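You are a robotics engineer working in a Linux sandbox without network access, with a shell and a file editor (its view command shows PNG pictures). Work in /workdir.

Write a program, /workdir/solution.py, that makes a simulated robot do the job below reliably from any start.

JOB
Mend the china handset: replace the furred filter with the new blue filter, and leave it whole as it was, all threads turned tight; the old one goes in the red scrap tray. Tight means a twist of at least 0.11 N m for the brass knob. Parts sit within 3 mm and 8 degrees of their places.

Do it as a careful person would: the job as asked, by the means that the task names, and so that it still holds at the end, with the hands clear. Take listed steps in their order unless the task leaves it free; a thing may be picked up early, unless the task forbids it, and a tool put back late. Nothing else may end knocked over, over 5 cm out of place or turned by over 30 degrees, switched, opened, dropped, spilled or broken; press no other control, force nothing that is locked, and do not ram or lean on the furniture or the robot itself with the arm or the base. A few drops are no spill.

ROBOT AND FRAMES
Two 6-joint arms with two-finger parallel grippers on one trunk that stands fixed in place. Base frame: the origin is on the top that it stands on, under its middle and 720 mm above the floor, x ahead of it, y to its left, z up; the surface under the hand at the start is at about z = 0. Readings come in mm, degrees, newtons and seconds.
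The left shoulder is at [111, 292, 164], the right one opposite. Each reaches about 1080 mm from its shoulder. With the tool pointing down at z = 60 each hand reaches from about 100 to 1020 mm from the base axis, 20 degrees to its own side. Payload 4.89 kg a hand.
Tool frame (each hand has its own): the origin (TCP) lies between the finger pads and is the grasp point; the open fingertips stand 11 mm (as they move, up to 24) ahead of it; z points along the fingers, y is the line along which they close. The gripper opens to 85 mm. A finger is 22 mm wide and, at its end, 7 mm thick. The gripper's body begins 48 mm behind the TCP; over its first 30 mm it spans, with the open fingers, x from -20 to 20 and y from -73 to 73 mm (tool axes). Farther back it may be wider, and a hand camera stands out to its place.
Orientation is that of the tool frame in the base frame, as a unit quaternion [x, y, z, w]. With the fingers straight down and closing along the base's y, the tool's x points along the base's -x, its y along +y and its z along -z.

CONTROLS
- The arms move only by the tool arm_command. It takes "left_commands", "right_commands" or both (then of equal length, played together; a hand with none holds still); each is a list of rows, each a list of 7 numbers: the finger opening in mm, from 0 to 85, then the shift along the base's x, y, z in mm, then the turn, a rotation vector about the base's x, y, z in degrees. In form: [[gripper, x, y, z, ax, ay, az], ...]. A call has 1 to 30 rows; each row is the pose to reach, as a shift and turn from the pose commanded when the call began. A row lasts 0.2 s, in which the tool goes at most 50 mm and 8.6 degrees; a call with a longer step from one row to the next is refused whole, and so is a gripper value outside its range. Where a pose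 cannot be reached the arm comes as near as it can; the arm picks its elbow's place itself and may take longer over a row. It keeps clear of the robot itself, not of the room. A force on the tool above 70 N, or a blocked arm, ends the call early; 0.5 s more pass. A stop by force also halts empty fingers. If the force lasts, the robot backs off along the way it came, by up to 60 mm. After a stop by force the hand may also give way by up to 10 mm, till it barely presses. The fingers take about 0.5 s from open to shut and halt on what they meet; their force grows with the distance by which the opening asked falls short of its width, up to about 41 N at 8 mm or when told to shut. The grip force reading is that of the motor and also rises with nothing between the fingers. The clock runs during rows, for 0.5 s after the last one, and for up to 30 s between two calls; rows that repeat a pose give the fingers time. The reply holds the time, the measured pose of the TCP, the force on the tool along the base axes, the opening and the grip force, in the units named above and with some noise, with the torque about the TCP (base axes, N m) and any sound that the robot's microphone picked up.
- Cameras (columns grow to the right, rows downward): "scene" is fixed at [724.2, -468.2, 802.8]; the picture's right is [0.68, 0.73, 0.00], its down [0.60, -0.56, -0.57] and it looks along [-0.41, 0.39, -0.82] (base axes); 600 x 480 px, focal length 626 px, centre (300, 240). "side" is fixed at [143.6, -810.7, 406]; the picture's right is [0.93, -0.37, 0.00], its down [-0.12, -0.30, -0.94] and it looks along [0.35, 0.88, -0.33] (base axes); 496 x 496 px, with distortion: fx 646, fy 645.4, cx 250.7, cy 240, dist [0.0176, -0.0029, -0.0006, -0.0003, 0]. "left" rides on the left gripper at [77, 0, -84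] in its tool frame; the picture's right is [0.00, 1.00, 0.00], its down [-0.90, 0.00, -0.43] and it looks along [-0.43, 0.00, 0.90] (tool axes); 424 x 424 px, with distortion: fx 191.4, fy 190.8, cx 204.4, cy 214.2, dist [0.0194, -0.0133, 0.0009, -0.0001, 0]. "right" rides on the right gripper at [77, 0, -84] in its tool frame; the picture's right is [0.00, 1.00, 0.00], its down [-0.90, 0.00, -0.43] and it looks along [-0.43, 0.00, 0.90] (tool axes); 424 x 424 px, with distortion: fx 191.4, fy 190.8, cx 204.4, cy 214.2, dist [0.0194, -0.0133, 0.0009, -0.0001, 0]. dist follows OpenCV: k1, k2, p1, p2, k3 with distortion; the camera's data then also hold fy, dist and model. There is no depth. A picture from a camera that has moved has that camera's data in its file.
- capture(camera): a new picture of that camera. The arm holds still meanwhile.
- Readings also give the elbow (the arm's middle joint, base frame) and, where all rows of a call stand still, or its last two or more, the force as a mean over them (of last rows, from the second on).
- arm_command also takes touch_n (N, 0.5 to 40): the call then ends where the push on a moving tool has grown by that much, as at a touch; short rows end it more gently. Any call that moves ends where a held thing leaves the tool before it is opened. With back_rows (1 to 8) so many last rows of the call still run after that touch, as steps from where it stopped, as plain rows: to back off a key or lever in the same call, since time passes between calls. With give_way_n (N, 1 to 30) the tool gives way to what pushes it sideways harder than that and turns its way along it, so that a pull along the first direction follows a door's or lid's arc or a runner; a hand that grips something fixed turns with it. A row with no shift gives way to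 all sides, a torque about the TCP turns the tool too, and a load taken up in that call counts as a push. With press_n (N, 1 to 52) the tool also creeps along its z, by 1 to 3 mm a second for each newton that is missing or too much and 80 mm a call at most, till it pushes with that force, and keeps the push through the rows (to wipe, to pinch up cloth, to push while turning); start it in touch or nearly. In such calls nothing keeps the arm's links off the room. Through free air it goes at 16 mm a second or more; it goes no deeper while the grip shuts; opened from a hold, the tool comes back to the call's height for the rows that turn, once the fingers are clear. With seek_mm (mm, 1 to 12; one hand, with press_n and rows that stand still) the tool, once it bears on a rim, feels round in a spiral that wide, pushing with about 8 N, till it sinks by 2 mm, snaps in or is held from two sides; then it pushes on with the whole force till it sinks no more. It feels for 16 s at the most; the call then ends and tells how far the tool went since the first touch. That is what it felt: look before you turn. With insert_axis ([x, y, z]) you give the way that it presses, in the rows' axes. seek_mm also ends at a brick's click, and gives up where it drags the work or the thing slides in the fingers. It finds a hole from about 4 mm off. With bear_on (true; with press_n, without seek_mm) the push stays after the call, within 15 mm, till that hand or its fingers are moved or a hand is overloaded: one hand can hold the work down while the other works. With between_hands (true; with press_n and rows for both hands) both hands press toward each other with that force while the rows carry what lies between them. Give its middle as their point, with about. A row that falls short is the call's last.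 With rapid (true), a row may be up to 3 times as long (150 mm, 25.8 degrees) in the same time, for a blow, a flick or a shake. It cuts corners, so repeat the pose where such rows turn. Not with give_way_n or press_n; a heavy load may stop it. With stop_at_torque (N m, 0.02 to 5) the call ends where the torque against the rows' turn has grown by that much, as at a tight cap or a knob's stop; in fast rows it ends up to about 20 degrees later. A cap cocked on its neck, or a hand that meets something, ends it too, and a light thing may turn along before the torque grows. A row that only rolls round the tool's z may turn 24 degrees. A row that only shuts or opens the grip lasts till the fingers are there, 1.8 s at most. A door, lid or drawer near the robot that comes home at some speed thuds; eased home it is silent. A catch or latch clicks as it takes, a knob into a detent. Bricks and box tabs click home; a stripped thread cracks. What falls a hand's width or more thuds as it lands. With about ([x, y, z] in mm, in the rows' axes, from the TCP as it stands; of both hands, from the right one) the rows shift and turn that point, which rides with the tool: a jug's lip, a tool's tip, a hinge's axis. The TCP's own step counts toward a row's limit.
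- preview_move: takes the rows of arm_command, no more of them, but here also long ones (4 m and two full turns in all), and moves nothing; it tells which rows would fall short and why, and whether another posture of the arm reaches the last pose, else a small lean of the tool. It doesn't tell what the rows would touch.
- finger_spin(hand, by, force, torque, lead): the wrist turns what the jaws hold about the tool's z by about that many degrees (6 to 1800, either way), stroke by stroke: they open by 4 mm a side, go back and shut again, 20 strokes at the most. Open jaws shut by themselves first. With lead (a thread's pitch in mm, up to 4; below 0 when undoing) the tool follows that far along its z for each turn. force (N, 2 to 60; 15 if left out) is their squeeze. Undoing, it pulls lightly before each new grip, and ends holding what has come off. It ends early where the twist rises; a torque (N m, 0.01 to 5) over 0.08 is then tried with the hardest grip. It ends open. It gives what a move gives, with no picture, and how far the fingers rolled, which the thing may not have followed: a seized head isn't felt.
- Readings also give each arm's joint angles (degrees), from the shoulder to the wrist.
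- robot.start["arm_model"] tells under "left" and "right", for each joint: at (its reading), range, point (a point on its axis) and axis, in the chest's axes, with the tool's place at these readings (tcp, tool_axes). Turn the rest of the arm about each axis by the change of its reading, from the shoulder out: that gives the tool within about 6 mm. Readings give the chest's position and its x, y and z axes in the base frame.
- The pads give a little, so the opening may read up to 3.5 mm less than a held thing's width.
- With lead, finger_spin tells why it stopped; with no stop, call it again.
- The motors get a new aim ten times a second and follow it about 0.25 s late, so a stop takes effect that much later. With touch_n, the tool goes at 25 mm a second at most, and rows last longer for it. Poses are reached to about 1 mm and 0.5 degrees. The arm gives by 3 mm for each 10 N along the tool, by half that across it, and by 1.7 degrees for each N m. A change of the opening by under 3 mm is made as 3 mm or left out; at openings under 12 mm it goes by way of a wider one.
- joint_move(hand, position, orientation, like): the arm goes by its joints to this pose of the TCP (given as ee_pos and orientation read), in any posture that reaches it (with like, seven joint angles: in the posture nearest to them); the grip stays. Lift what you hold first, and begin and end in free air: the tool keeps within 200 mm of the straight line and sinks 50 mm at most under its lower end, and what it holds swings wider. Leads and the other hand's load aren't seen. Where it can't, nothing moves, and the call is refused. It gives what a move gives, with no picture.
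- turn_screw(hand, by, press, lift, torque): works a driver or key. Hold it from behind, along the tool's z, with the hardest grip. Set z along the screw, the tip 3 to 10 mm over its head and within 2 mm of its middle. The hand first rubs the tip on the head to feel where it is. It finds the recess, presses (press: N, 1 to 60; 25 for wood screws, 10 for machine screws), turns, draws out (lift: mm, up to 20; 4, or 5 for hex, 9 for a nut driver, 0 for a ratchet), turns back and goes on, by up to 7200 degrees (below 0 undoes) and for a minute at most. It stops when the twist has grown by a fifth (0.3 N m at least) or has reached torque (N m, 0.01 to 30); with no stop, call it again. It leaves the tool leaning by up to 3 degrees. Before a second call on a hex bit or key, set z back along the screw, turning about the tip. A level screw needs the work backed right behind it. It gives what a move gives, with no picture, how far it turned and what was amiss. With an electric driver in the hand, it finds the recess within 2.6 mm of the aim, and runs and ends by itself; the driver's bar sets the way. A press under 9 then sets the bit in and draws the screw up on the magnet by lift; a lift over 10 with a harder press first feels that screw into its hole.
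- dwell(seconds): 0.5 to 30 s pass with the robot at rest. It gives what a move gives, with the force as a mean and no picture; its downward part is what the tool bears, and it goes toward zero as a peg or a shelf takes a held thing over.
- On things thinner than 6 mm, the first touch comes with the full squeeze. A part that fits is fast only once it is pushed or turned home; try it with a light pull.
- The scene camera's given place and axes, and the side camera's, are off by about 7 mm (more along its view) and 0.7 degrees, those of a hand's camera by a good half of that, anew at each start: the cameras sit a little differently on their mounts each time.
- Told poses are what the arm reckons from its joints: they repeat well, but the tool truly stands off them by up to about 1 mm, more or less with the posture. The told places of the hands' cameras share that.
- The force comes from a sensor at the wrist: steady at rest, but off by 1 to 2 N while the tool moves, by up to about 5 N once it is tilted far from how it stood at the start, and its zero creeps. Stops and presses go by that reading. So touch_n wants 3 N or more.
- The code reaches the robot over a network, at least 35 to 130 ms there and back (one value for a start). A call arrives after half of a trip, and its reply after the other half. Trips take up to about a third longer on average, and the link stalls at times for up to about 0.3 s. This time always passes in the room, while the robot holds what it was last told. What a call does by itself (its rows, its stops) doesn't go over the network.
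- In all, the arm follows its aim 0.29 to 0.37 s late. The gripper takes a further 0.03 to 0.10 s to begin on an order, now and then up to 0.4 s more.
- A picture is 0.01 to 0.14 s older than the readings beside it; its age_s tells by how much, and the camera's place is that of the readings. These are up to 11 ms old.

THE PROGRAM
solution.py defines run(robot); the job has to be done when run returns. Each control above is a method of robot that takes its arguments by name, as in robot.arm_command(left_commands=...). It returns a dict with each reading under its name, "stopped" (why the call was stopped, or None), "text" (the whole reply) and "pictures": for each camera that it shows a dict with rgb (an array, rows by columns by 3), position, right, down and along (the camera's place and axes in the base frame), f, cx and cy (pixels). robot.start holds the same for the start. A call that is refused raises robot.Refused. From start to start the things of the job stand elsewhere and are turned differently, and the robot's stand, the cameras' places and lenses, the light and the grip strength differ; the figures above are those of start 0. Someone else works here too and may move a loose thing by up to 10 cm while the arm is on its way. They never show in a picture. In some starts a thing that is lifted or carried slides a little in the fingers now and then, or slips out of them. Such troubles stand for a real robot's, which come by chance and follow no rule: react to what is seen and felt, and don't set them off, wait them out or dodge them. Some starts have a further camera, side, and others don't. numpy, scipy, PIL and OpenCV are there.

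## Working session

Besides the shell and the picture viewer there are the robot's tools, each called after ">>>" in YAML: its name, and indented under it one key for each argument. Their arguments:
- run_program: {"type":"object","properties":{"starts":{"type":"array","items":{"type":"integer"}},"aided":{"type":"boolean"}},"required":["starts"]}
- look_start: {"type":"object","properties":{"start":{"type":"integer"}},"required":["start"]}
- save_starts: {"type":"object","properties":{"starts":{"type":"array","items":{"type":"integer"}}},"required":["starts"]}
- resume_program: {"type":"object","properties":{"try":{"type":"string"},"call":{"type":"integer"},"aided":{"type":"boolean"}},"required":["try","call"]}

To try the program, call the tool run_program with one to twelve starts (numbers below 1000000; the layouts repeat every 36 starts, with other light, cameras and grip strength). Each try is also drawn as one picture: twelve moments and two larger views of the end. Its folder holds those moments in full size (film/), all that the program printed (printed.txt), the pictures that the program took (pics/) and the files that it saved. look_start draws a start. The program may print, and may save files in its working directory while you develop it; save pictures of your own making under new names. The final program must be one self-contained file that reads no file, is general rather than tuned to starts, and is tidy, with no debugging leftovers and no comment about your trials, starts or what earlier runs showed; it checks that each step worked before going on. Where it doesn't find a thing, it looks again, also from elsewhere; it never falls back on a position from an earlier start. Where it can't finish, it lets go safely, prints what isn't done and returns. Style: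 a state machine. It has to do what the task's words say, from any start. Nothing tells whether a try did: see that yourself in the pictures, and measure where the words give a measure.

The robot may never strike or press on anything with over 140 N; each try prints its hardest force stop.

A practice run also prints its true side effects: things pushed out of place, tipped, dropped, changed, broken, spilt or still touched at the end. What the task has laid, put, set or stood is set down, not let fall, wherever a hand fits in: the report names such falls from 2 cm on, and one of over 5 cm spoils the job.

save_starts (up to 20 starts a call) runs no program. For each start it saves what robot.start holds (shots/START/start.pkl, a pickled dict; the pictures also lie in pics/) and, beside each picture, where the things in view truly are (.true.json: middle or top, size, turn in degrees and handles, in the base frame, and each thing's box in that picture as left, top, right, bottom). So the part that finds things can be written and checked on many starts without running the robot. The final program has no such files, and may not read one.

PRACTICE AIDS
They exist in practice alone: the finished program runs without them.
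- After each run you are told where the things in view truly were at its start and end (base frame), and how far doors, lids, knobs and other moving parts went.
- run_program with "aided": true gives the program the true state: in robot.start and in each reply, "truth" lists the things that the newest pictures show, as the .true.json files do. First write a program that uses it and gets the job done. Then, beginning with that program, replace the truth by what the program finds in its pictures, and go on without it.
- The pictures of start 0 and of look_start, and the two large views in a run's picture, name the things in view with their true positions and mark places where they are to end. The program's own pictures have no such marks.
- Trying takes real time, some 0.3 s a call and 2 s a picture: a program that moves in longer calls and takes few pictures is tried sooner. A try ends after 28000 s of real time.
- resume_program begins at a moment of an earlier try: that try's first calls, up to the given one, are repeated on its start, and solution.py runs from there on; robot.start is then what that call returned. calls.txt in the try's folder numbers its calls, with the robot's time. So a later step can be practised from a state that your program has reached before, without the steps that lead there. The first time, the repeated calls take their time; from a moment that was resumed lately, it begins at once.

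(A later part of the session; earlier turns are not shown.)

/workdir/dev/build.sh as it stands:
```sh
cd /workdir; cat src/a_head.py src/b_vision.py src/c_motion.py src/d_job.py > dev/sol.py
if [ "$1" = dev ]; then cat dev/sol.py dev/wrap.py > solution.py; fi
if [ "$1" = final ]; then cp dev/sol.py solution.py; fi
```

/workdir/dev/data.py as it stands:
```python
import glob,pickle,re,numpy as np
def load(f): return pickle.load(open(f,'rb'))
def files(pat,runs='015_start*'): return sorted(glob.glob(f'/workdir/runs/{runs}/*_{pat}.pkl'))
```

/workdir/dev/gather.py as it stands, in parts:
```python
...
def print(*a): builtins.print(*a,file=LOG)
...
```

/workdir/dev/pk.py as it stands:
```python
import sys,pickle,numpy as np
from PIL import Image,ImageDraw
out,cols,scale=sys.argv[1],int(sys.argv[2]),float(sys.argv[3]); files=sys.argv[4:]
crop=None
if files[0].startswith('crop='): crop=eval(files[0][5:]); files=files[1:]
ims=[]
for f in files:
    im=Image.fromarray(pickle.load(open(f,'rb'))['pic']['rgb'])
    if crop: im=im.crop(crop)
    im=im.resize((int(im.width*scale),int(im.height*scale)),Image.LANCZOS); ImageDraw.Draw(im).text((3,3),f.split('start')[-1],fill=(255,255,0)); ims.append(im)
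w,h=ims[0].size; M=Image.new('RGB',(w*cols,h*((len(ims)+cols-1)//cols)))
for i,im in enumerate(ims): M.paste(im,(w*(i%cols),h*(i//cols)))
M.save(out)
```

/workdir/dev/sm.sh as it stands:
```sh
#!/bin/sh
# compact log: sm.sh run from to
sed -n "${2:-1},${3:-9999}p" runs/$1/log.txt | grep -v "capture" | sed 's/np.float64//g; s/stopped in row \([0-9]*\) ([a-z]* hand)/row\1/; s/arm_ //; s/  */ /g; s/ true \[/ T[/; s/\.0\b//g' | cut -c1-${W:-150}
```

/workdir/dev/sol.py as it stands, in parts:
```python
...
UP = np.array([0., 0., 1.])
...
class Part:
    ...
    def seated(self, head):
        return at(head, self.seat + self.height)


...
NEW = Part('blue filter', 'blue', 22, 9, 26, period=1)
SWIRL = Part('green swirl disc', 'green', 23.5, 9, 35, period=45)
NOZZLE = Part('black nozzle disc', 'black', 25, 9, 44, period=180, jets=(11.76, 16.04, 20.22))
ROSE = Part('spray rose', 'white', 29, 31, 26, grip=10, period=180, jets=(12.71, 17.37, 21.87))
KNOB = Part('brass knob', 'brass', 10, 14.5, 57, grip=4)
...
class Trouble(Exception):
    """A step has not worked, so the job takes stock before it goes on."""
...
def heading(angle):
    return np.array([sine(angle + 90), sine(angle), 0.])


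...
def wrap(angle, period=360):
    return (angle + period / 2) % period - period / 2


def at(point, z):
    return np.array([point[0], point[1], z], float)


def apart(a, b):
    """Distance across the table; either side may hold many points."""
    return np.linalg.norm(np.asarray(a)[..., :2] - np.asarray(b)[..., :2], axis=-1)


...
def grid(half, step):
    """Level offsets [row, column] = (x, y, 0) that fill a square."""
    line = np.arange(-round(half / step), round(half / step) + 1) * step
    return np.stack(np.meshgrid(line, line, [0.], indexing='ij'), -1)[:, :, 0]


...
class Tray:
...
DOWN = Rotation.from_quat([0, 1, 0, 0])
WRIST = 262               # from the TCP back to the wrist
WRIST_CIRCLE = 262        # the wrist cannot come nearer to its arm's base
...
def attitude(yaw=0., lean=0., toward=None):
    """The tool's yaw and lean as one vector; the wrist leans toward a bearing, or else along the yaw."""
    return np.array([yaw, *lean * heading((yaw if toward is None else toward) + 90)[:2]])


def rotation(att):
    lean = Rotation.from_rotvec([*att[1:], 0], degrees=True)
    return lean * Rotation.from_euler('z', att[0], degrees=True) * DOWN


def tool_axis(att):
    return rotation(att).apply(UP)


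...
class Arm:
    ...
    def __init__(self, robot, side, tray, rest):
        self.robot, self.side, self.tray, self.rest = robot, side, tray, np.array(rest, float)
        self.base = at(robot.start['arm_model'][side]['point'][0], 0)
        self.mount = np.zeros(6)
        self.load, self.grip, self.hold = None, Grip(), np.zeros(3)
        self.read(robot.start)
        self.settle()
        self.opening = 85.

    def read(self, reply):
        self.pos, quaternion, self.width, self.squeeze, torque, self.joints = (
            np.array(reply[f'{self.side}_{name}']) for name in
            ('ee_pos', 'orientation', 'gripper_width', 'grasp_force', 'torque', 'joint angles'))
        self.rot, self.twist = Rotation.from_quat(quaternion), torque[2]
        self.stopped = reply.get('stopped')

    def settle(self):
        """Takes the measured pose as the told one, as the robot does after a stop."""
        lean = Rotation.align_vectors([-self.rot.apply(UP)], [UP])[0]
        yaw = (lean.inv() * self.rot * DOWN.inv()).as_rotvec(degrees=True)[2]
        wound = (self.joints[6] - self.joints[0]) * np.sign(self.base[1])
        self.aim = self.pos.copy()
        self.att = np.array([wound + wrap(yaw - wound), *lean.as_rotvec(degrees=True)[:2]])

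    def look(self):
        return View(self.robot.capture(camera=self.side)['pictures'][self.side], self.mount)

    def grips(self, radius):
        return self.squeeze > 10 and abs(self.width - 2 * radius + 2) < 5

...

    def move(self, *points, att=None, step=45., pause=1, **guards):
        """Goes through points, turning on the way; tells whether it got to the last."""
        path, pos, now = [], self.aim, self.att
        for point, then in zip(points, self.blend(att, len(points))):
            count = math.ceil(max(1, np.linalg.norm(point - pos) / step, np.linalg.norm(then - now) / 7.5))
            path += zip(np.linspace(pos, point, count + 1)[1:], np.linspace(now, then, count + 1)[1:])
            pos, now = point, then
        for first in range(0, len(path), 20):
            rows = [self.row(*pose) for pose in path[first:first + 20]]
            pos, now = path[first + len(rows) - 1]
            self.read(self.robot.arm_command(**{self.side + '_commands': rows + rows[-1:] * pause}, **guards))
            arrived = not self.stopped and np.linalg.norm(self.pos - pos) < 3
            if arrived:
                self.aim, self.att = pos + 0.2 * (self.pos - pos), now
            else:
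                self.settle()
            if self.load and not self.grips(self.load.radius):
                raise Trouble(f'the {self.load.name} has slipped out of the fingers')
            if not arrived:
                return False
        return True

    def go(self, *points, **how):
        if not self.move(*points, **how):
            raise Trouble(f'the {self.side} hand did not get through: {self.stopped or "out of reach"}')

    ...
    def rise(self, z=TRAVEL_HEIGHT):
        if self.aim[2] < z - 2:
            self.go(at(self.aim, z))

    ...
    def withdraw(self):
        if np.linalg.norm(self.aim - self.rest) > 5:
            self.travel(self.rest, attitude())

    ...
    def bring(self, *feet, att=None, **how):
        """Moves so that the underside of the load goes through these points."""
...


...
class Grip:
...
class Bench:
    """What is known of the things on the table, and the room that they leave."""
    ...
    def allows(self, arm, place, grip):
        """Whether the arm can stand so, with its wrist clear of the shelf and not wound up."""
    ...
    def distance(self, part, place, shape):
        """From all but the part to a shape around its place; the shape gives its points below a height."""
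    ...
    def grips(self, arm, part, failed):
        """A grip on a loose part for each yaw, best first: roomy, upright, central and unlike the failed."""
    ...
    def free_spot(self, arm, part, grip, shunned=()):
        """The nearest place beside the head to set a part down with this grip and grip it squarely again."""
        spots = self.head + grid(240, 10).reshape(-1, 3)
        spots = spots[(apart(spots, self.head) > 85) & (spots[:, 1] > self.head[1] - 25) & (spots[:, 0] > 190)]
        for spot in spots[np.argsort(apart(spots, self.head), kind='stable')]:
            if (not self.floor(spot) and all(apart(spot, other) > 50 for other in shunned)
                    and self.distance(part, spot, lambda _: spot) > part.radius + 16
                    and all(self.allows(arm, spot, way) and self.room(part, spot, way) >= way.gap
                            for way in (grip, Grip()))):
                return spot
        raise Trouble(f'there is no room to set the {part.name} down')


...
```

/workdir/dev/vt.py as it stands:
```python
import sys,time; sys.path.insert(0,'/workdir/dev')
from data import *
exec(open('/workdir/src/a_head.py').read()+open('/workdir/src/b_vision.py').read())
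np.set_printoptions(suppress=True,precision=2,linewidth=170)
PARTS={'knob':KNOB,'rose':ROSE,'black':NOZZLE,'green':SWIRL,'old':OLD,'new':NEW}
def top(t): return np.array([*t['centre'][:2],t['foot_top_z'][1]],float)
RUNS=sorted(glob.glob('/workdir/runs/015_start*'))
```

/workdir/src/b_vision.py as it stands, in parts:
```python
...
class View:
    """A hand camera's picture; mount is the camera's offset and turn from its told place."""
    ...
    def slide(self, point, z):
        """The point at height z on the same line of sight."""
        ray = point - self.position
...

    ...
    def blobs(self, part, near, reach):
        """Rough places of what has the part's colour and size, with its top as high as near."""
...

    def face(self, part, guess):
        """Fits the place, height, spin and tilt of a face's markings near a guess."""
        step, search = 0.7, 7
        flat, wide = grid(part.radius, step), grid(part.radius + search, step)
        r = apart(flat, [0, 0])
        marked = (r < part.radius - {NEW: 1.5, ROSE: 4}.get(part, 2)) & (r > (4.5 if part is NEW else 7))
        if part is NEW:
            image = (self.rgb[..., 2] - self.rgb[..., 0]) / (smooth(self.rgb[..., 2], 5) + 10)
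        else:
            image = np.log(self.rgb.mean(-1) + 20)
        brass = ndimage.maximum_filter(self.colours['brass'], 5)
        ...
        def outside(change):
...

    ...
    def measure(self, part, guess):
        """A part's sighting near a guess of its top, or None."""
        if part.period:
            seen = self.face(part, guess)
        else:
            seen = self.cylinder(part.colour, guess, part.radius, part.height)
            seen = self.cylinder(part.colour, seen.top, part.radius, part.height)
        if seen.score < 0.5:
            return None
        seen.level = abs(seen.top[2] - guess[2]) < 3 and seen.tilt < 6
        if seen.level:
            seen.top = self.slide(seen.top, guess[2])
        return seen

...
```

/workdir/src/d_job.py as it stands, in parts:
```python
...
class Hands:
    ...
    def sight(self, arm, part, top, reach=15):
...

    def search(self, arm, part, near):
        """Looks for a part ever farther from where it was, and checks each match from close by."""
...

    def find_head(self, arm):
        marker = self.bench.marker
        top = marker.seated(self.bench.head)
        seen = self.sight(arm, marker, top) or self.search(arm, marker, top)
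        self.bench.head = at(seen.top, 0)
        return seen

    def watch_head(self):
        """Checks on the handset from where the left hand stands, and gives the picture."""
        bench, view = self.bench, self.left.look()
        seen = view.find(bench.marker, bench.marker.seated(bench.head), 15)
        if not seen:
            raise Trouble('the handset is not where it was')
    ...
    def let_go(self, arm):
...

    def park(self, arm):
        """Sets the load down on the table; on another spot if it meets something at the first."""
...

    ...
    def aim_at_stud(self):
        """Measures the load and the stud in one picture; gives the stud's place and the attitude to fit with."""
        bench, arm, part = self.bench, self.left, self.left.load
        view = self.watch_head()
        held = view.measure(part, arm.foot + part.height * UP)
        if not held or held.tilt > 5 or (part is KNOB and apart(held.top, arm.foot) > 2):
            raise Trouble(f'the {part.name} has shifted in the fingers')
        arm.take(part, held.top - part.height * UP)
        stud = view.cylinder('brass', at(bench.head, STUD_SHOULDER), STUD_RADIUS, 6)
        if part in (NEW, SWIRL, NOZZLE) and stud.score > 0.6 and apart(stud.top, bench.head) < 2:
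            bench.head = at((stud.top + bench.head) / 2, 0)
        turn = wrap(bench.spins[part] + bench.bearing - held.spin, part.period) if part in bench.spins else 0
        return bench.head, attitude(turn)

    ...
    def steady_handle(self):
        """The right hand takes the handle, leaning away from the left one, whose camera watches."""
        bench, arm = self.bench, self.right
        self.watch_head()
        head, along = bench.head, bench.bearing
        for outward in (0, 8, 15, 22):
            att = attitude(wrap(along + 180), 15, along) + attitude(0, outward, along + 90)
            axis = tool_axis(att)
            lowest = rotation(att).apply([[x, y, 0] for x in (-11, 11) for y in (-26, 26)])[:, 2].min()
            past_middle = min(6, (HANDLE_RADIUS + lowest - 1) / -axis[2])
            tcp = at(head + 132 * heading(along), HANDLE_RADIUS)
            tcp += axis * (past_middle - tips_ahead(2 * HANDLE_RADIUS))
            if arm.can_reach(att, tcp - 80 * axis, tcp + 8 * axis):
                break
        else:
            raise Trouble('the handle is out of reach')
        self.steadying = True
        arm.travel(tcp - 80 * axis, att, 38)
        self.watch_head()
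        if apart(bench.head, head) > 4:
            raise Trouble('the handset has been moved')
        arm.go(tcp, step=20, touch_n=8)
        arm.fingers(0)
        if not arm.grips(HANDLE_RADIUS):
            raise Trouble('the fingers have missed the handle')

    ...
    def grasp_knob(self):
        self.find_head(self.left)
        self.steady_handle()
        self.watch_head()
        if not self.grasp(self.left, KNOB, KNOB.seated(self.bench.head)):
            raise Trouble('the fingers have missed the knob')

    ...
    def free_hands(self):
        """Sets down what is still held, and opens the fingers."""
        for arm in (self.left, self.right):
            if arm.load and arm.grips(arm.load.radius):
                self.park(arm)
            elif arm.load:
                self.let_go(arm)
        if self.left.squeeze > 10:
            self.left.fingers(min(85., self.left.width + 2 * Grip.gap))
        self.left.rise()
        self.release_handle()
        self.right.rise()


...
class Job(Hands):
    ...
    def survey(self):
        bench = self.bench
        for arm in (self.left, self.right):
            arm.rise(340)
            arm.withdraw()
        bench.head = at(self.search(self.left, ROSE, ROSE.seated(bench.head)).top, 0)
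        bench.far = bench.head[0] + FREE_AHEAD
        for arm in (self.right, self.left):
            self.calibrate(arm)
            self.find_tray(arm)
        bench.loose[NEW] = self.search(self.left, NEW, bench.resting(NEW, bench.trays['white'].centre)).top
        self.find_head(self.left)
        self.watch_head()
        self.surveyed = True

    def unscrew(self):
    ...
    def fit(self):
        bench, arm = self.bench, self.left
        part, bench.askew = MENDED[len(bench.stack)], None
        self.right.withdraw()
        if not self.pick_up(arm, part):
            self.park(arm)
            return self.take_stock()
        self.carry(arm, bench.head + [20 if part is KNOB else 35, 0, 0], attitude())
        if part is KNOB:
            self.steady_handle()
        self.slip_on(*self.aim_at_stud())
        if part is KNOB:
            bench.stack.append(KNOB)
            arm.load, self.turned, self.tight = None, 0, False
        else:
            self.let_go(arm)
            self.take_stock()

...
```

View /workdir/runs/017_start193/film.png

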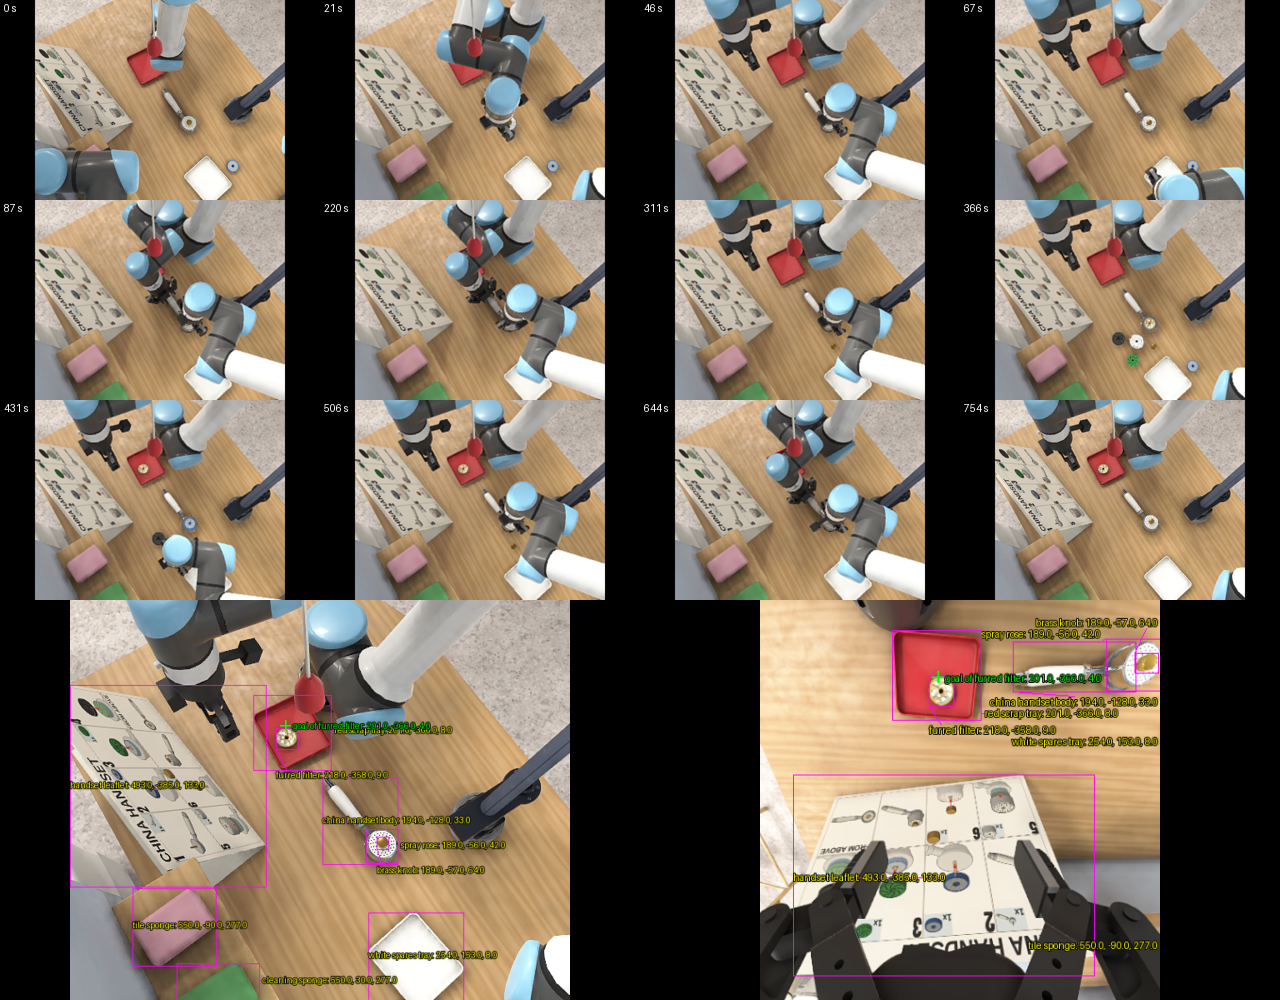

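```bash
cd /workdir && cat > dev/t18.py <<'E'
import pickle,glob,json,numpy as np
for r in ('017_start193','017_start196'):
    last=None
    for f in sorted(glob.glob(f'/workdir/runs/{r}/p*.pkl')):
        for t in pickle.load(open(f,'rb'))['truth']:
            if 'bathroom cleaner spray' in t['name'] and t['centre']!=last: last=t['centre']; print(r,f[-14:],t['centre'],t.get('tilt'),t['size'])
    print(open(f'/workdir/runs/{r}/log.txt').read().split('\n')[1:3])
for n in range(36):
    s=pickle.load(open(f'/workdir/shots/{n}/start.pkl','rb')); T={}
    for f in glob.glob(f'/workdir/shots/{n}/pics/*.true.json'):
        for t in json.load(open(f))['things']: T[t['name']]=t
    H=T['spray rose']['centre']
    print(n,[int(x) for x in H[:2]],'L',[int(x) for x in s['left_ee_pos']],'R',[int(x) for x in s['right_ee_pos']], '' if np.allclose(np.abs(s['left_orientation']),[0,1,0,0],atol=.02) and np.allclose(np.abs(s['right_orientation']),[0,1,0,0],atol=.02) else 'ORI')
print({k:(v.get('centre'),v.get('size')) for k,v in T.items() if 'clean' in k or 'leaf' in k or 'towel' in k})
E
python3 dev/t18.py; for r in runs/017_start*; do echo $r $(sed -n 2p $r/log.txt | cut -c1-80); done
```

```text
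['  #1 t1 arm_ l 2r [85 0 0 26 0 0 0]  -> [558.1 -54.7 339.8] w 85.3 g 0.2 F [-1 -0 -1] Tz -0.01  ', '  #2 t4 arm_ l 13r [85 -208 475 -40 0 0 0]  -> [349.9 419.8 299.7] w 85.3 g 0.1 F [0 -1 -1] Tz -0.01  ']
['  #1 t1 arm_ l 2r [85 0 0 13 0 0 0]  -> [560.4 -15.2 340.2] w 85.1 g 0.0 F [0 -0 -1] Tz -0.02  ', '  #2 t4 arm_ l 12r [85 -211 435 -40 0 -0 0]  -> [349.9 420.1 300.1] w 85.1 g 0.0 F [1 -1 0] Tz -0.01  ']
0 [298, 142] L [505, 451, 322] R [556, -72, 378] 
1 [298, 42] L [543, 140, 325] R [510, -234, 361] 
2 [248, -8] L [555, 83, 335] R [612, -473, 367] 
3 [248, -8] L [561, -1, 318] R [542, -559, 347] 
4 [198, -58] L [384, -54, 374] R [409, -482, 367] 
5 [298, 42] L [458, 123, 384] R [543, -256, 294] 
6 [298, 42] L [520, 209, 292] R [511, -230, 364] 
7 [198, -58] L [381, -73, 396] R [424, -545, 398] 
8 [298, 42] L [547, 122, 314] R [573, -327, 398] 
9 [298, 42] L [454, 138, 393] R [509, -234, 380] 
10 [198, -58] L [386, -32, 311] R [395, -496, 318] 
11 [248, -8] L [552, 96, 336] R [575, -517, 294] 
12 [298, 42] L [549, 114, 308] R [563, -268, 358] 
13 [198, -58] L [560, -16, 344] R [451, -485, 351] 
14 [298, 42] L [463, 103, 393] R [482, -286, 392] 
15 [298, 42] L [460, 116, 376] R [501, -252, 366] 
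16 [198, -58] L [560, -12, 321] R [438, -458, 342] 
17 [248, -8] L [474, 21, 397] R [560, -569, 337] 
18 [298, 42] L [546, 127, 326] R [498, -257, 341] 
19 [248, -8] L [550, 109, 306] R [544, -384, 328] 
20 [248, -8] L [473, 29, 384] R [521, -460, 367] 
21 [198, -58] L [386, -46, 309] R [437, -508, 385] 
22 [298, 42] L [530, 183, 358] R [483, -285, 343] 
23 [198, -58] L [384, -59, 345] R [516, -556, 368] 
24 [198, -58] L [473, -33, 303] R [491, -627, 350] 
25 [248, -8] L [554, 88, 376] R [589, -458, 394] 
26 [298, 42] L [537, 160, 337] R [474, -299, 340] 
27 [298, 42] L [528, 190, 344] R [570, -286, 324] 
28 [248, -8] L [558, 57, 359] R [477, -376, 300] 
29 [198, -58] L [557, -63, 317] R [498, -626, 292] 
30 [198, -58] L [387, -28, 339] R [391, -557, 365] 
31 [298, 42] L [537, 158, 372] R [482, -288, 369] 
32 [248, -8] L [561, 5, 342] R [485, -411, 311] 
33 [198, -58] L [384, -54, 316] R [418, -464, 388] 
34 [198, -58] L [388, -15, 353] R [380, -469, 347] 
35 [298, 42] L [524, 198, 373] R [511, -229, 391] 
{'bathroom cleaner spray': ([661.0, 250.0, 374.0], [102.0, 58.0, 228.0]), 'cleaning sponge': ([650.0, 130.0, 277.0], None), 'glass cleaner spray': ([661.0, 380.0, 374.0], [102.0, 58.0, 228.0]), 'handset leaflet': ([593.0, -345.0, 133.0], [420.0, 193.0, 265.0])}
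runs/017_start182 #1 t1 arm_ l 2r [85 0 0 23 0 0 0] -> [561.1 0.1 340.2] w 85.3 g 0.0 F [0 0 -0
runs/017_start183 #1 t1 arm_ l 2r [85 0 0 13 0 0 0] -> [558.2 57.7 339.8] w 85.2 g 0.0 F [-0 0
runs/017_start184 #1 t1 arm_ l 2r [85 0 0 43 0 0 0] -> [467.6 -83.9 339.8] w 85.1 g 0.1 F [0 0
runs/017_start187 #1 t1 arm_ l 2r [85 0 0 31 0 0 0] -> [474.5 -8.5 339.7] w 85.1 g 0.0 F [-0 1
runs/017_start191 #1 t3 arm_ l 12r [85 -211 418 -49 0 0 0] -> [349.3 419.8 299.5] w 85.1 g 0.1
runs/017_start193 #1 t1 arm_ l 2r [85 0 0 26 0 0 0] -> [558.1 -54.7 339.8] w 85.3 g 0.2 F [-1 -
runs/017_start194 #1 t2 arm_ l 9r [85 -189 265 -62 0 0 0] -> [349.4 419.9 299.6] w 85.2 g 0.0 F
runs/017_start196 #1 t1 arm_ l 2r [85 0 0 13 0 0 0] -> [560.4 -15.2 340.2] w 85.1 g 0.0 F [0 -0
runs/017_start201 #1 t3 arm_ l 12r [85 -37 458 -83 0 0 0] -> [349.9 419.3 299.9] w 85.2 g 0.0 F
runs/017_start202 #1 t2 arm_ l 9r [85 -196 289 -61 0 0 0] -> [349.3 419.5 299.5] w 85.1 g 0.0 F
runs/017_start205 #1 t3 arm_ l 10r [85 -121 355 -101 0 0 0] -> [350.2 419.7 299.7] w 85.2 g 0.0
runs/017_start214 #1 t3 arm_ l 12r [85 -36 464 -75 0 0 0] -> [349.5 420.0 300.2] w 85.1 g 0.0 F
```

```bash
cd /workdir && W=140 dev/sm.sh 017_start201 1 34; echo ======; n=$(grep -n "TROUBLE" runs/017_start187/log.txt | head -1 | cut -d: -f1); W=150 dev/sm.sh 017_start187 $((n-8)) $((n+1)); echo ...;  n=$(grep -n "^\* fit" runs/017_start187/log.txt | head -1 | cut -d: -f1); W=150 dev/sm.sh 017_start187 $n | grep -v "^ #" | head -32
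```

```text
* survey
 #1 t3 l 12r [85 -37 458 -83 0 0 0] -> [349.9 419.3 299.9] w 85.2 g 0 F [0 -0 0] Tz -0.01 
 #2 t4 r 2r [85 0 0 4 0 0 0] -> [523.3 -608.5 339.9] w 85.2 g 0.1 F [0 -0 -0] Tz -0.01 
 #3 t7 r 9r [85 -183 268 -40 0 0 0] -> [339.7 -340.3 299.5] w 85.2 g 0.1 F [0 -0 0] Tz -0.02 
* search left spray rose [250 40 57]
 #4 t9 l 10r [85 -40 -380 -100 0 0 0] -> [309.5 39.4 200.1] w 85.2 g 0.1 F [0 0 0] Tz 0.01 
 #6 t11 l 5r [85 -108 -94 -95 0 0 0] -> [201.9 -53.9 104.6] w 85.2 g 0.1 F [1 0 0] Tz 0.03 
 measure spray rose [199 -57.5 57] -> [201.3 -57.9 49.7] s0.96 tilt 0.3 spin 89.5 T[198 -58 42] yaw -90
* calibrate right
 #8 t15 l 13r [85 148 474 195 0 0 0] -> [349.7 420.2 300.3] w 85.2 g 0 F [0 -0 -0] Tz 0.01 
 #9 t18 r 10r [85 -139 282 -195 0 0 0] -> [201.2 -58.2 105.2] w 85.2 g 0 F [0 -0 0] Tz 0 
 measure spray rose [198.3 -63.9 57] -> [192 -62.7 68.3] s0.92 tilt 0.4 spin 89.9 T[198 -58 42] yaw -90
 #11 t20 r 4r [85 51 -5 115 0 0 0] -> [252.4 -62.7 220] w 85.2 g 0.2 F [-0 -0 -1] Tz 0.01 
 measure spray rose [192 -62.7 57] -> [192 -63.6 67.4] s0.88 tilt 2.2 spin 89.8 T[198 -58 42] yaw -90
 #13 t25 r 13r [85 -60 -20 -115 0 0 -90] -> [192.2 -82.8 104.9] w 85.2 g 0.1 F [0 0 0] Tz 0 
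 measure spray rose [193.5 -46.2 57] -> None T[198 -58 42] yaw -90
!!! TROUBLE the rose was lost from view
* recover
* survey
 #15 t27 l 2r [85 0 0 40 0 0 0] -> [349.8 419.8 340.3] w 85.2 g 0 F [0 0 -0] Tz 0 
 #16 t28 l 2r [85 0 0 -40 0 0 0] -> [349.9 420.2 299.6] w 85.2 g 0.1 F [0 0 0] Tz 0.02 
 #17 t30 r 7r [85 0 0 235 0 0 0] -> [191.7 -83.3 340.2] w 85.2 g 0 F [0 0 -1] Tz -0.01 
 #18 t33 r 13r [85 148 -257 -40 0 0 90] -> [339.9 -340.4 300.4] w 85.2 g 0.1 F [0 0 0] Tz 0.01 
* search left spray rose [192 -62.7 57]
 #19 t36 l 13r [85 -98 -483 -100 0 0 0] -> [251.4 -62.9 199.5] w 85.2 g 0 F [0 0 0] Tz 0 
 #21 t38 l 4r [85 -52 5 -95 0 0 0] -> [200 -58 105.2] w 85.2 g 0.1 F [0 0 -0] Tz 0.01 
 measure spray rose [198 -56.7 57] -> [201.1 -57.5 49.8] s0.95 tilt 0.3 spin 89.5 T[198 -58 42] yaw -90
======
 measure head of the handset [194 -56.5 26] -> [193.8 -57.3 26] s0.79 tilt 0 spin 0 
* grasp right furred filter [193.8 -57.3 35]
 #117 t356 r 2r [57 -2 1 -39 0 0 0] -> [193.8 -57.8 65.7] w 57.2 g 0.1 F [-1 -0 1] Tz 0.01 
 #118 t357 r 4r [57 0 0 -17 0 0 0] {'touch_n': 6} -> [194.2 -57.3 49.1] w 57.2 g 0 F [-0 -1 1] Tz 0.02 
 #119 t359 r 3r [0 0 0 0 0 0 0] -> [194.2 -57.4 49.2] w 44 g 43.2 F [0 -1 0] Tz 0.01 
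* lower right [229.5 -423.3 4] [-1.1 0.4 21.8]
 #120 t360 r 6r [0 0 0 48 0 0 0] -> [194.1 -57.7 97.1] w 44 g 43.8 F [0 -0 -0] Tz -0.01 
 #121 t363 r 12r [0 44 -366 -34 0 22 -1] -> [223.8 -305.2 64.1] w 44 g 43.2 F [1 0 0] Tz 0.03 
!!! TROUBLE the furred filter did not get through: out of reach
* recover
...
* fit
* pick_up left blue filter
 measure blue filter [199.3 193.3 13] -> [199.4 193.3 13] s0.97 tilt 0.4 spin 0 T[199 194 9] yaw -114
* grasp left blue filter [199.4 193.3 13] Grip(yaw=0, lean=0, offset=(0), gap=6.5)
 = pick_up True
* aim_at_stud
 measure head of the handset [195 -58.1 26] -> [194.7 -58 26] s0.87 tilt 0 spin 0 
 measure blue filter [229.9 -58.1 83] -> [229.7 -58.4 83] s0.94 tilt 1.5 spin 0 T[229 -58 78] yaw -113
 = aim_at_stud [194.7 -58 0][0 0 0]
* slip_on [194.7 -58 0] [0 0 0]
 measure blue filter [194.7 -58 35] -> [193.1 -58.1 38.4] s0.94 tilt 0.4 spin 0 T[194 -58 31] yaw -113
* strip
 measure blue filter [194.7 -58 35] -> [193.2 -58.1 38.3] s0.94 tilt 0.1 spin 0 T[194 -58 31] yaw -113
* grasp left blue filter [193.2 -58.1 38.3]
* park left
* lower left [273.2 51.9 0] [0 0 0]
 = lower True
 measure blue filter [274.9 51.1 9] -> [275.2 50.6 9] s0.98 tilt 0.7 spin 0 T[275 51 5] yaw -113
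* fit
* pick_up left blue filter
 measure blue filter [273.7 50.6 9] -> [274.9 50.6 9] s0.98 tilt 0.6 spin 0 T[275 51 5] yaw -113
* grasp left blue filter [274.9 50.6 9] Grip(yaw=0, lean=0, offset=(0), gap=6.5)
 = pick_up True
* aim_at_stud
 measure head of the handset [194.7 -58.1 26] -> [194.1 -58.7 26] s0.86 tilt 0 spin 0 
 measure blue filter [228.2 -58.1 83] -> [228.4 -58.2 83] s0.94 tilt 1.8 spin -0 T[228 -58 79] yaw -113
 = aim_at_stud [194 -58.7 0][0.2 -0 0]
* slip_on [194 -58.7 0] [0.2 -0 0]
 measure blue filter [194 -58.7 35] -> [192.3 -59.3 38] s0.96 tilt 0.4 spin -0 T[193 -59 31] yaw -112
* strip
 measure blue filter [192.5 -58.7 35] -> [192 -59.2 38.5] s0.97 tilt 0.8 spin -0 T[193 -59 31] yaw -112
* grasp left blue filter [192 -59.2 38.5]
```

```bash
cd /workdir && cat > dev/tr.py <<'E'
# how the handset (and the relative spins) change over a run
import pickle,glob,sys,re,numpy as np
for r in sys.argv[1:]:
    last=None; log=open(f'/workdir/runs/{r}/log.txt').read().split('\n'); ctx={}; cur=[]
    for l in log:
        if l.startswith('* '): cur.append(l.split()[1])
        m=re.match(r'  #(\d+) capture',l)
        if m: ctx[int(m[1])]=cur; cur=[]
    out=[]; acc=[]
    for f in sorted(glob.glob(f'/workdir/runs/{r}/p*.pkl')):
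        n=int(f.split('/')[-1][1:4]); T={t['name']:t for t in pickle.load(open(f,'rb'))['truth']}; acc+=ctx[n]
        b=T.get('china handset body')
        if not b: continue
        now=np.array([*(np.array(b['centre'][:2])-72*np.array([np.cos(np.radians(b['yaw'])),np.sin(np.radians(b['yaw']))])),b['yaw']])
        if last is None or np.linalg.norm((now-last)[:2])>1.9: out.append(f"#{n} {'/'.join(acc[-3:])} {np.round(now).astype(int).tolist()}"); last=now
        acc=[]
    print(r[-3:],' | '.join(out))
E
python3 dev/tr.py $(ls runs | grep 017_) ; python3 dev/pk.py /tmp/a.png 2 1 runs/017_start201/p012_right.pkl runs/017_start201/p014_right.pkl; grep -h "mount" runs/017_*/log.txt | sort -u | cut -c11-60 | paste - - 
```

```text
182 #6 survey/search [248, -8, -90]
183 #5 survey/search [248, -8, -90] | #72 grasp/park/lower [246, -8, -89]
184 #6 survey/search [198, -58, -90] | #56  [194, -58, -88] | #167 slip_on [192, -57, -87] | #220 aim_at_stud [186, -57, -84]
187 #5 survey/search [198, -58, -90] | #72 grasp/park/lower [194, -57, -88] | #215 grasp/park/lower [193, -59, -87]
191 #5 survey/search [248, -8, -90]
193 #5 survey/search [198, -58, -90] | #55  [196, -58, -89] | #74 grasp/park/lower [193, -57, -88] | #240 aim_at_stud [190, -57, -86]
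194 #4 survey/search [298, 42, -90] | #71 grasp/park/lower [296, 42, -89]
196 #5 survey/search [198, -58, -90] | #74 grasp/park/lower [196, -57, -89] | #248 tighten/knob_resists/inspect [193, -57, -88]
201 #5 survey/search [198, -58, -90]
202 #4 survey/search [298, 42, -90] | #239 aim_at_stud [300, 43, -90]
205 #5 survey/search [248, -8, -90]
214 #5 survey/search [198, -58, -90] | #74 grasp/park/lower [195, -57, -88]
 [-0.44 2.69 1.39 0.08 -0.21 -0.17] [248.5 -7.9 0.	 [-0.59 3.04 0.58 -0.63 0.16 -0.03] [298.1 42.3 0.
 [-0.76 -0.94 -8.99 0.11 -0.36 -0.25] [247.8 -8.1 	 [-0.88 -0.94 0.33 0.57 -0.06 -0.08] [198.2 -58.4 
 [-1.16 3.30 1.90 0.27 -0.09 -0.04] [247.9 -7.5 0.	 [-1.21 -4.36 -7.01 -0.08 0.21 0.23] [197.5 -57.4 
 [-1.59 0.08 4.47 0.21 0.02 0.28] [248.3 -7.7 0.0]	 [-1.75 2.16 0.93 -0.07 -0.02 0.03] [197.7 -58.6 0
 [-2.25 1.11 1.11 0.45 -0.05 0.04] [248.2 -8.1 0.0	 [-2.97 2.85 -7.22 -0.10 -0.07 -0.26] [298.5 41.7 
 [-3.36 0.35 5.34 -0.33 -0.01 -0.09] [298.4 42.3 0	 [-3.40 -1.23 -5.84 -0.10 -0.19 -0.25] [197.7 -58.
 [0.77 -1.11 -0.94 -0.31 -0.05 -0.01] [248.2 -8.5 	 [1.22 3.52 -2.20 0.19 -0.15 -0.05] [199.1 -58.4 0
 [1.39 -4.88 -1.90 0.30 -0.14 -0.23] [197.9 -57.3 	 [1.53 -2.18 3.91 0.12 0.01 -0.06] [197.3 -58.5 0.
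 [1.55 -0.07 5.33 -0.05 -0.11 0.04] [297.3 42.4 0.	 [1.78 -2.42 6.18 0.28 -0.40 -0.10] [197.7 -58.5 0
 [2.05 -0.51 0.42 0.53 -0.15 -0.27] [248.3 -7.7 0.	 [2.36 7.05 3.53 0.20 0.13 -0.04] [198.4 -58.2 0.0
 [2.71 1.00 -2.73 0.36 0.08 0.07] [247.5 -7.9 0.0]	 [3.81 1.01 0.86 0.27 0.16 0.14] [198.3 -57.0 0.0]
```

View /tmp/a.png

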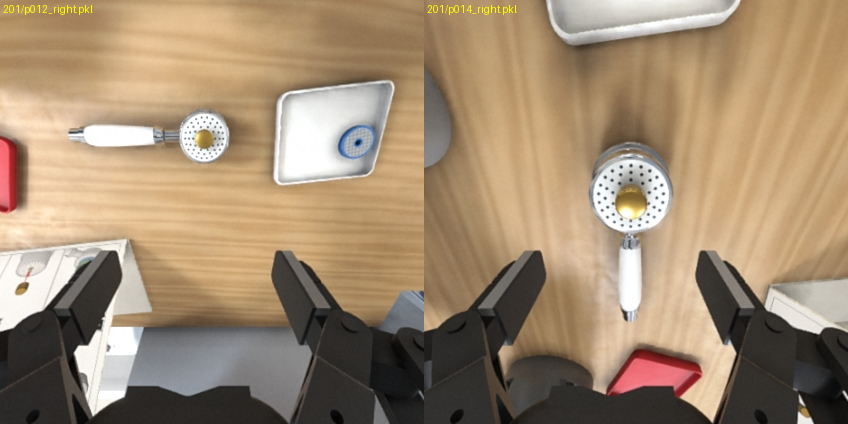

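```bash
cd /workdir/dev && cat > t19.py <<'E'
from vt import *
p=pickle.load(open('/workdir/runs/017_start201/p014_right.pkl','rb'))['pic']
v=View(p,np.zeros(6)); top=np.array([192,-62.7,57])
bl=v.blobs(ROSE,top,30); print(bl)
for dy in (0,-3,-6,-10):
    s=v.face(ROSE,bl[0].top+[0,dy,0]); print(dy,s.top,round(s.score,2),v.slide(s.top,57))
E
python3 t19.py; cd ..; n=$(grep -n "steady_handle" runs/017_start184/log.txt | cut -d: -f1); for k in $n; do W=170 dev/sm.sh 017_start184 $k $((k+12)) | grep " r \|measure spray" ; echo; done
```

```text
[Sighting(top=array([193.5, -46.2,  57. ]), score=np.float64(0.3693196678905881), tilt=0.0, spin=0.0, level=False)]
0 [194.73 -48.61  57.41] 0.29 [194.74 -48.74  57.  ]
-3 [193.9  -51.67  68.38] 0.9 [194.   -56.01  57.  ]
-6 [193.9  -51.67  68.38] 0.89 [194.   -56.01  57.  ]
-10 [193.9  -51.67  68.38] 0.89 [194.   -56.01  57.  ]
 measure spray rose [198.3 -57.3 57] -> [198.3 -57.3 57] s0.95 tilt 0.1 spin 90.3 T[198 -58 42] yaw -90
 #52 t80 r 14r [38 -114 125 -193 24 0 90] -> [225.9 -214.8 107.7] w 38.4 g 0 F [0 -1 0] Tz 0.03 
 measure spray rose [198.3 -57.3 57] -> [198.3 -57.3 57] s0.95 tilt 0.1 spin 90.2 T[198 -58 42] yaw -90
 #54 t84 r 6r [38 -21 20 -75 0 0 0] {'touch_n': 8} -> [205.1 -194.7 32.7] w 38.4 g 0 F [0 -1 0] Tz 0.03 
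 #55 t86 r 3r [0 0 0 0 0 0 0] -> [205.3 -194.8 32.7] w 26.9 g 34.6 F [2 -1 0] Tz -0.04 
 measure spray rose [193.8 -57.3 57] -> [194.8 -57.3 57] s0.95 tilt 0.4 spin 92.3 T[195 -58 42] yaw -88

 measure spray rose [185.5 -57.1 57] -> [191.7 -56.9 57] s0.94 tilt 0.2 spin 96.3 T[192 -58 42] yaw -84
 #216 t493 r 14r [38 -112 127 -193 24 1 93] -> [228.2 -212.6 107.6] w 37.8 g 0.1 F [0 -1 -0] Tz 0.06 
 measure spray rose [190.2 -56.9 57] -> [191.8 -56.9 57] s0.97 tilt 1 spin 96.3 T[192 -58 42] yaw -84
 #218 t498 r 6r [38 -22 19 -75 0 0 0] {'touch_n': 8} -> [206.8 -193.7 32.9] w 37.8 g 0 F [0 -1 -0] Tz 0.06 
 #219 t499 r 3r [0 0 0 0 0 0 0] -> [207 -193.9 32.8] w 26.9 g 35.3 F [1 -1 -0] Tz 0.04 
 measure spray rose [185.8 -56.9 57] -> [186.9 -57.2 57] s0.97 tilt 1 spin 98.7 T[187 -58 42] yaw -82
```

```bash
cd /workdir && python3 - <<'E'
def sub(p,*pairs):
    s=open(p).read()
    for a,b in pairs:
        assert s.count(a)==1,(p,a,s.count(a))
        s=s.replace(a,b)
    open(p,'w').write(s)
sub('src/b_vision.py',("step, search = 0.7, 7","step, search = 0.7, 6 + part.height / 4"),
 ("abs(seen.top[2] - guess[2]) < 3 and seen.tilt < 6","abs(seen.top[2] - guess[2]) < 6 and seen.tilt < 6"))
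sub('src/c_motion.py',
('''def tool_axis(att):
''','''def attitude_of(rot, yaw_near):
    lean = Rotation.align_vectors([-rot.apply(UP)], [UP])[0]
    yaw = (lean.inv() * rot * DOWN.inv()).as_rotvec(degrees=True)[2]
    return np.array([yaw_near + wrap(yaw - yaw_near), *lean.as_rotvec(degrees=True)[:2]])


def tool_axis(att):
'''),
('''        lean = Rotation.align_vectors([-self.rot.apply(UP)], [UP])[0]
        yaw = (lean.inv() * self.rot * DOWN.inv()).as_rotvec(degrees=True)[2]
        wound = (self.joints[6] - self.joints[0]) * np.sign(self.base[1])
        self.aim = self.pos.copy()
        self.att = np.array([wound + wrap(yaw - wound), *lean.as_rotvec(degrees=True)[:2]])
''','''        wound = (self.joints[6] - self.joints[0]) * np.sign(self.base[1])
        self.aim, self.att = self.pos.copy(), attitude_of(self.rot, wound)
'''),
("        self.mount = np.zeros(6)\n","        self.mount, self.view = np.zeros(6), None\n"),
("        return View(self.robot.capture(camera=self.side)['pictures'][self.side], self.mount)\n",
 "        self.view = View(self.robot.capture(camera=self.side)['pictures'][self.side], self.mount)\n        return self.view\n"),
('''    def move(self, *points, att=None, step=45., pause=1, **guards):
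''','''    def round_base(self, pos, att):
        """Shifts a pose outward as far as the wrist needs to pass the arm's base."""
        out = at(pos - WRIST * tool_axis(att) - self.base, 0)
        return pos + out * max(0, WRIST_CIRCLE / np.linalg.norm(out) - 1), att

    def move(self, *points, att=None, step=40., pause=1, **guards):
'''),
('''            pos, now = point, then
''','''            pos, now = point, then
        path[:-1] = [self.round_base(*pose) for pose in path[:-1]]
'''),
)
s=open('src/c_motion.py').read()
old=s[s.index("        spots = self.head + grid(240, 10)"):]
new='''        spots = self.head + grid(300, 10).reshape(-1, 3)
        spots = spots[(apart(spots, self.head) > 85) & (spots[:, 1] > self.head[1] - 25) & (spots[:, 0] > 190)]
        spots = spots[np.argsort(apart(spots, self.head), kind='stable')]
        for spot, room in ((spot, room) for room in (Grip.gap, 3) for spot in spots):
            if (self.trays['red'].outside(spot) > 0 and all(apart(spot, other) > 50 for other in shunned)
                    and self.distance(part, spot, lambda _: spot) > part.radius + 2.5 * room
                    and all(self.allows(arm, spot, way) and self.room(part, spot, way) >= room
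                            for way in (grip, Grip()))):
                return spot
        raise Trouble(f'there is no room to set the {part.name} down')
'''
open('src/c_motion.py','w').write(s.replace(old,new))
sub('src/d_job.py',
('''    def find_head(self, arm):
        marker = self.bench.marker
        top = marker.seated(self.bench.head)
        seen = self.sight(arm, marker, top) or self.search(arm, marker, top)
        self.bench.head = at(seen.top, 0)
        return seen
''','''    def note_handset(self, view, seen):
        bench = self.bench
        bench.head = at(seen.top, 0)
        handle = None if self.steadying else view.handle(bench.head)
        if handle is not None:
            bench.bearing = handle
        elif bench.bearing is None:
            raise Trouble('the handle was not found')

    def find_head(self, arm):
        marker = self.bench.marker
        top = marker.seated(self.bench.head)
        seen = self.sight(arm, marker, top) or self.search(arm, marker, top)
        self.note_handset(arm.view, seen)
        return seen
'''),
('''        bench.head = at(seen.top, 0)
        if not self.steadying:
            handle = view.handle(bench.head)
            bench.bearing = bench.bearing if handle is None else handle
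        if bench.bearing is None:
            raise Trouble('the handle was not found')
        return view
''','''        self.note_handset(view, seen)
        return view
'''),
('''        self.watch_head()
        head, along = bench.head, bench.bearing
        for outward in (0, 8, 15, 22):
            att = attitude(wrap(along + 180), 15, along) + attitude(0, outward, along + 90)
''','''        head, along = bench.head, bench.bearing
        leaning = attitude(wrap(along + 180), 15, along)
        for outward in (0, 8, 15, 22):
            about_handle = Rotation.from_rotvec(-outward * heading(along), degrees=True)
            att = attitude_of(about_handle * rotation(leaning), leaning[0])
'''),
('''        if part is KNOB:
            self.steady_handle()
''','''        if part is KNOB:
            self.watch_head()
            self.steady_handle()
'''),
('''            arm.rise(340)
            arm.withdraw()
''','''            arm.rise(340)
            arm.go(np.minimum(arm.aim, [arm.rest[0], np.inf, np.inf]))
            arm.withdraw()
'''),
('''        self.find_head(self.left)
        self.watch_head()
        self.surveyed = True
''','''        self.surveyed = True
'''),
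('''            self.find_head(self.left)
            self.watch_head()

''','''            self.find_head(self.left)

'''),
('''            if arm.load and arm.grips(arm.load.radius):
                self.park(arm)
            elif arm.load:
                self.let_go(arm)
''','''            if arm.load and arm.grips(arm.load.radius):
                try:
                    self.park(arm)
                except Trouble:
                    if arm.grips(arm.load.radius):
                        arm.bring(at(arm.foot, -6), step=3, touch_n=4)
            if arm.load:
                self.let_go(arm)
'''),
)
E
sh dev/build.sh dev; cd dev; python3 t19.py | head -2; cat > t20.py <<'E'
from sol import *
class A: pass
arm=A(); arm.base=np.array([60.,420,0])
b=Bench(); b.head=np.array([248.,-8,0]); b.bearing=-90; b.far=408; b.trays={'white':Tray(np.array([307,190,4.]),-93),'red':Tray(np.array([268,-396,4.]),-53)}
b.loose={KNOB:np.array([216,72,14.5]),SWIRL:np.array([196,133,9.]),ROSE:np.array([326,23,31.]),NOZZLE:np.array([376,-28,9.])}
import time;t=time.time(); print(b.free_spot(arm,NEW,Grip(-15,8,0)),time.time()-t)
for o in (0,15,22):
    al=-90; l=attitude(wrap(al+180),15,al); a=attitude_of(Rotation.from_rotvec(-o*heading(al),degrees=True)*rotation(l),l[0]); print(a.round(1), rotation(a).apply([0,1,0]).round(3), tool_axis(a).round(2))
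E
python3 t20.py; cd ..; n=$(grep -n "TROUBLE" runs/017_start194/log.txt | head -1 | cut -d: -f1); W=150 dev/sm.sh 017_start194 $((n-8)) $((n+14)); grep -h "^\* grasp left blue" runs/017_start183/log.txt
```

```text
[Sighting(top=array([193.5, -46.2,  57. ]), score=np.float64(0.3693196678905881), tilt=0.0, spin=0.0, level=False)]
0 [193.9  -51.67  68.38] 0.9 [194.   -56.01  57.  ]
[288. 172.   0.] 0.0593259334564209
[90. 15.  0.] [-1.  0.  0.] [-0.    0.26 -0.97]
[88.  15.2 14.7] [-0.966  0.     0.259] [-0.25  0.26 -0.93]
[87.1 15.4 21.5] [-0.927 -0.     0.375] [-0.36  0.26 -0.9 ]
 measure spray rose [295.5 42.4 57] -> [295.6 42.3 57] s0.95 tilt 0.2 spin 90.5 T[296 42 42] yaw -89
* grasp left spray rose [295.6 42.3 57]
 #74 t300 l 2r [71 -1 -0 -11 0 0 0] -> [295.5 42.6 95] w 70.9 g 0.1 F [-0 -0 0] Tz -0.01 
 #75 t302 l 6r [71 0 -0 -39 0 0 0] {'touch_n': 6} -> [295.7 42.4 55.5] w 70.9 g 0.2 F [-0 -0 1] Tz 0.01 
 #76 t304 l 3r [0 0 0 0 0 0 0] -> [295.6 42.5 55.5] w 58 g 38.5 F [0 0 1] Tz 0.02 
* park left
* lower left [375.6 72.3 0] [0 0 0]
 #77 t306 l 6r [0 0 0 48 0 0 0] -> [295.3 42.5 103.5] w 0 g 10.8 F [0 0 -0] Tz -0.01 STOP row6: the held thing left the tool; 
!!! TROUBLE the spray rose has slipped out of the fingers
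* recover
 #78 t308 l 3r [71 0 0 0 0 0 0] -> [295.2 42.5 103.5] w 71.2 g 0.1 F [0 0 -0] Tz -0.02 
 #79 t309 l 2r [85 0 -0 2 0 0 -0] -> [295.5 42.5 104.4] w 85.2 g 0.1 F [0 0 -0] Tz 0 
 measure spray rose [295.6 42.3 57] -> [295.2 42.4 57] s0.95 tilt 0.2 spin 93.3 T[296 42 42] yaw -87
 #81 t311 l 2r [85 0 -0 0 0 0 0] -> [295.5 42.5 104.4] w 85.2 g 0.1 F [0 0 -0] Tz -0.01 
 measure spray rose [295.6 42.3 57] -> [295.2 42.4 57] s0.95 tilt 0.2 spin 93.3 T[296 42 42] yaw -87
 measure spray rose [295.2 42.4 57] -> [295.2 42.4 57] s0.95 tilt 0.1 spin 93.3 T[296 42 42] yaw -87
* strip
 #84 t314 l 2r [85 -0 0 0 0 0 0] -> [295.4 42.4 105.4] w 85.2 g 0.2 F [0 0 -0] Tz -0.01 
 measure spray rose [295.2 42.4 57] -> [295.4 42.5 57] s0.95 tilt 0.3 spin 93.3 T[296 42 42] yaw -87
* grasp left blue filter [194.1 229.4 9.0] Grip(yaw=-15, lean=8, offset=np.float64(0.0), gap=6.5)
```

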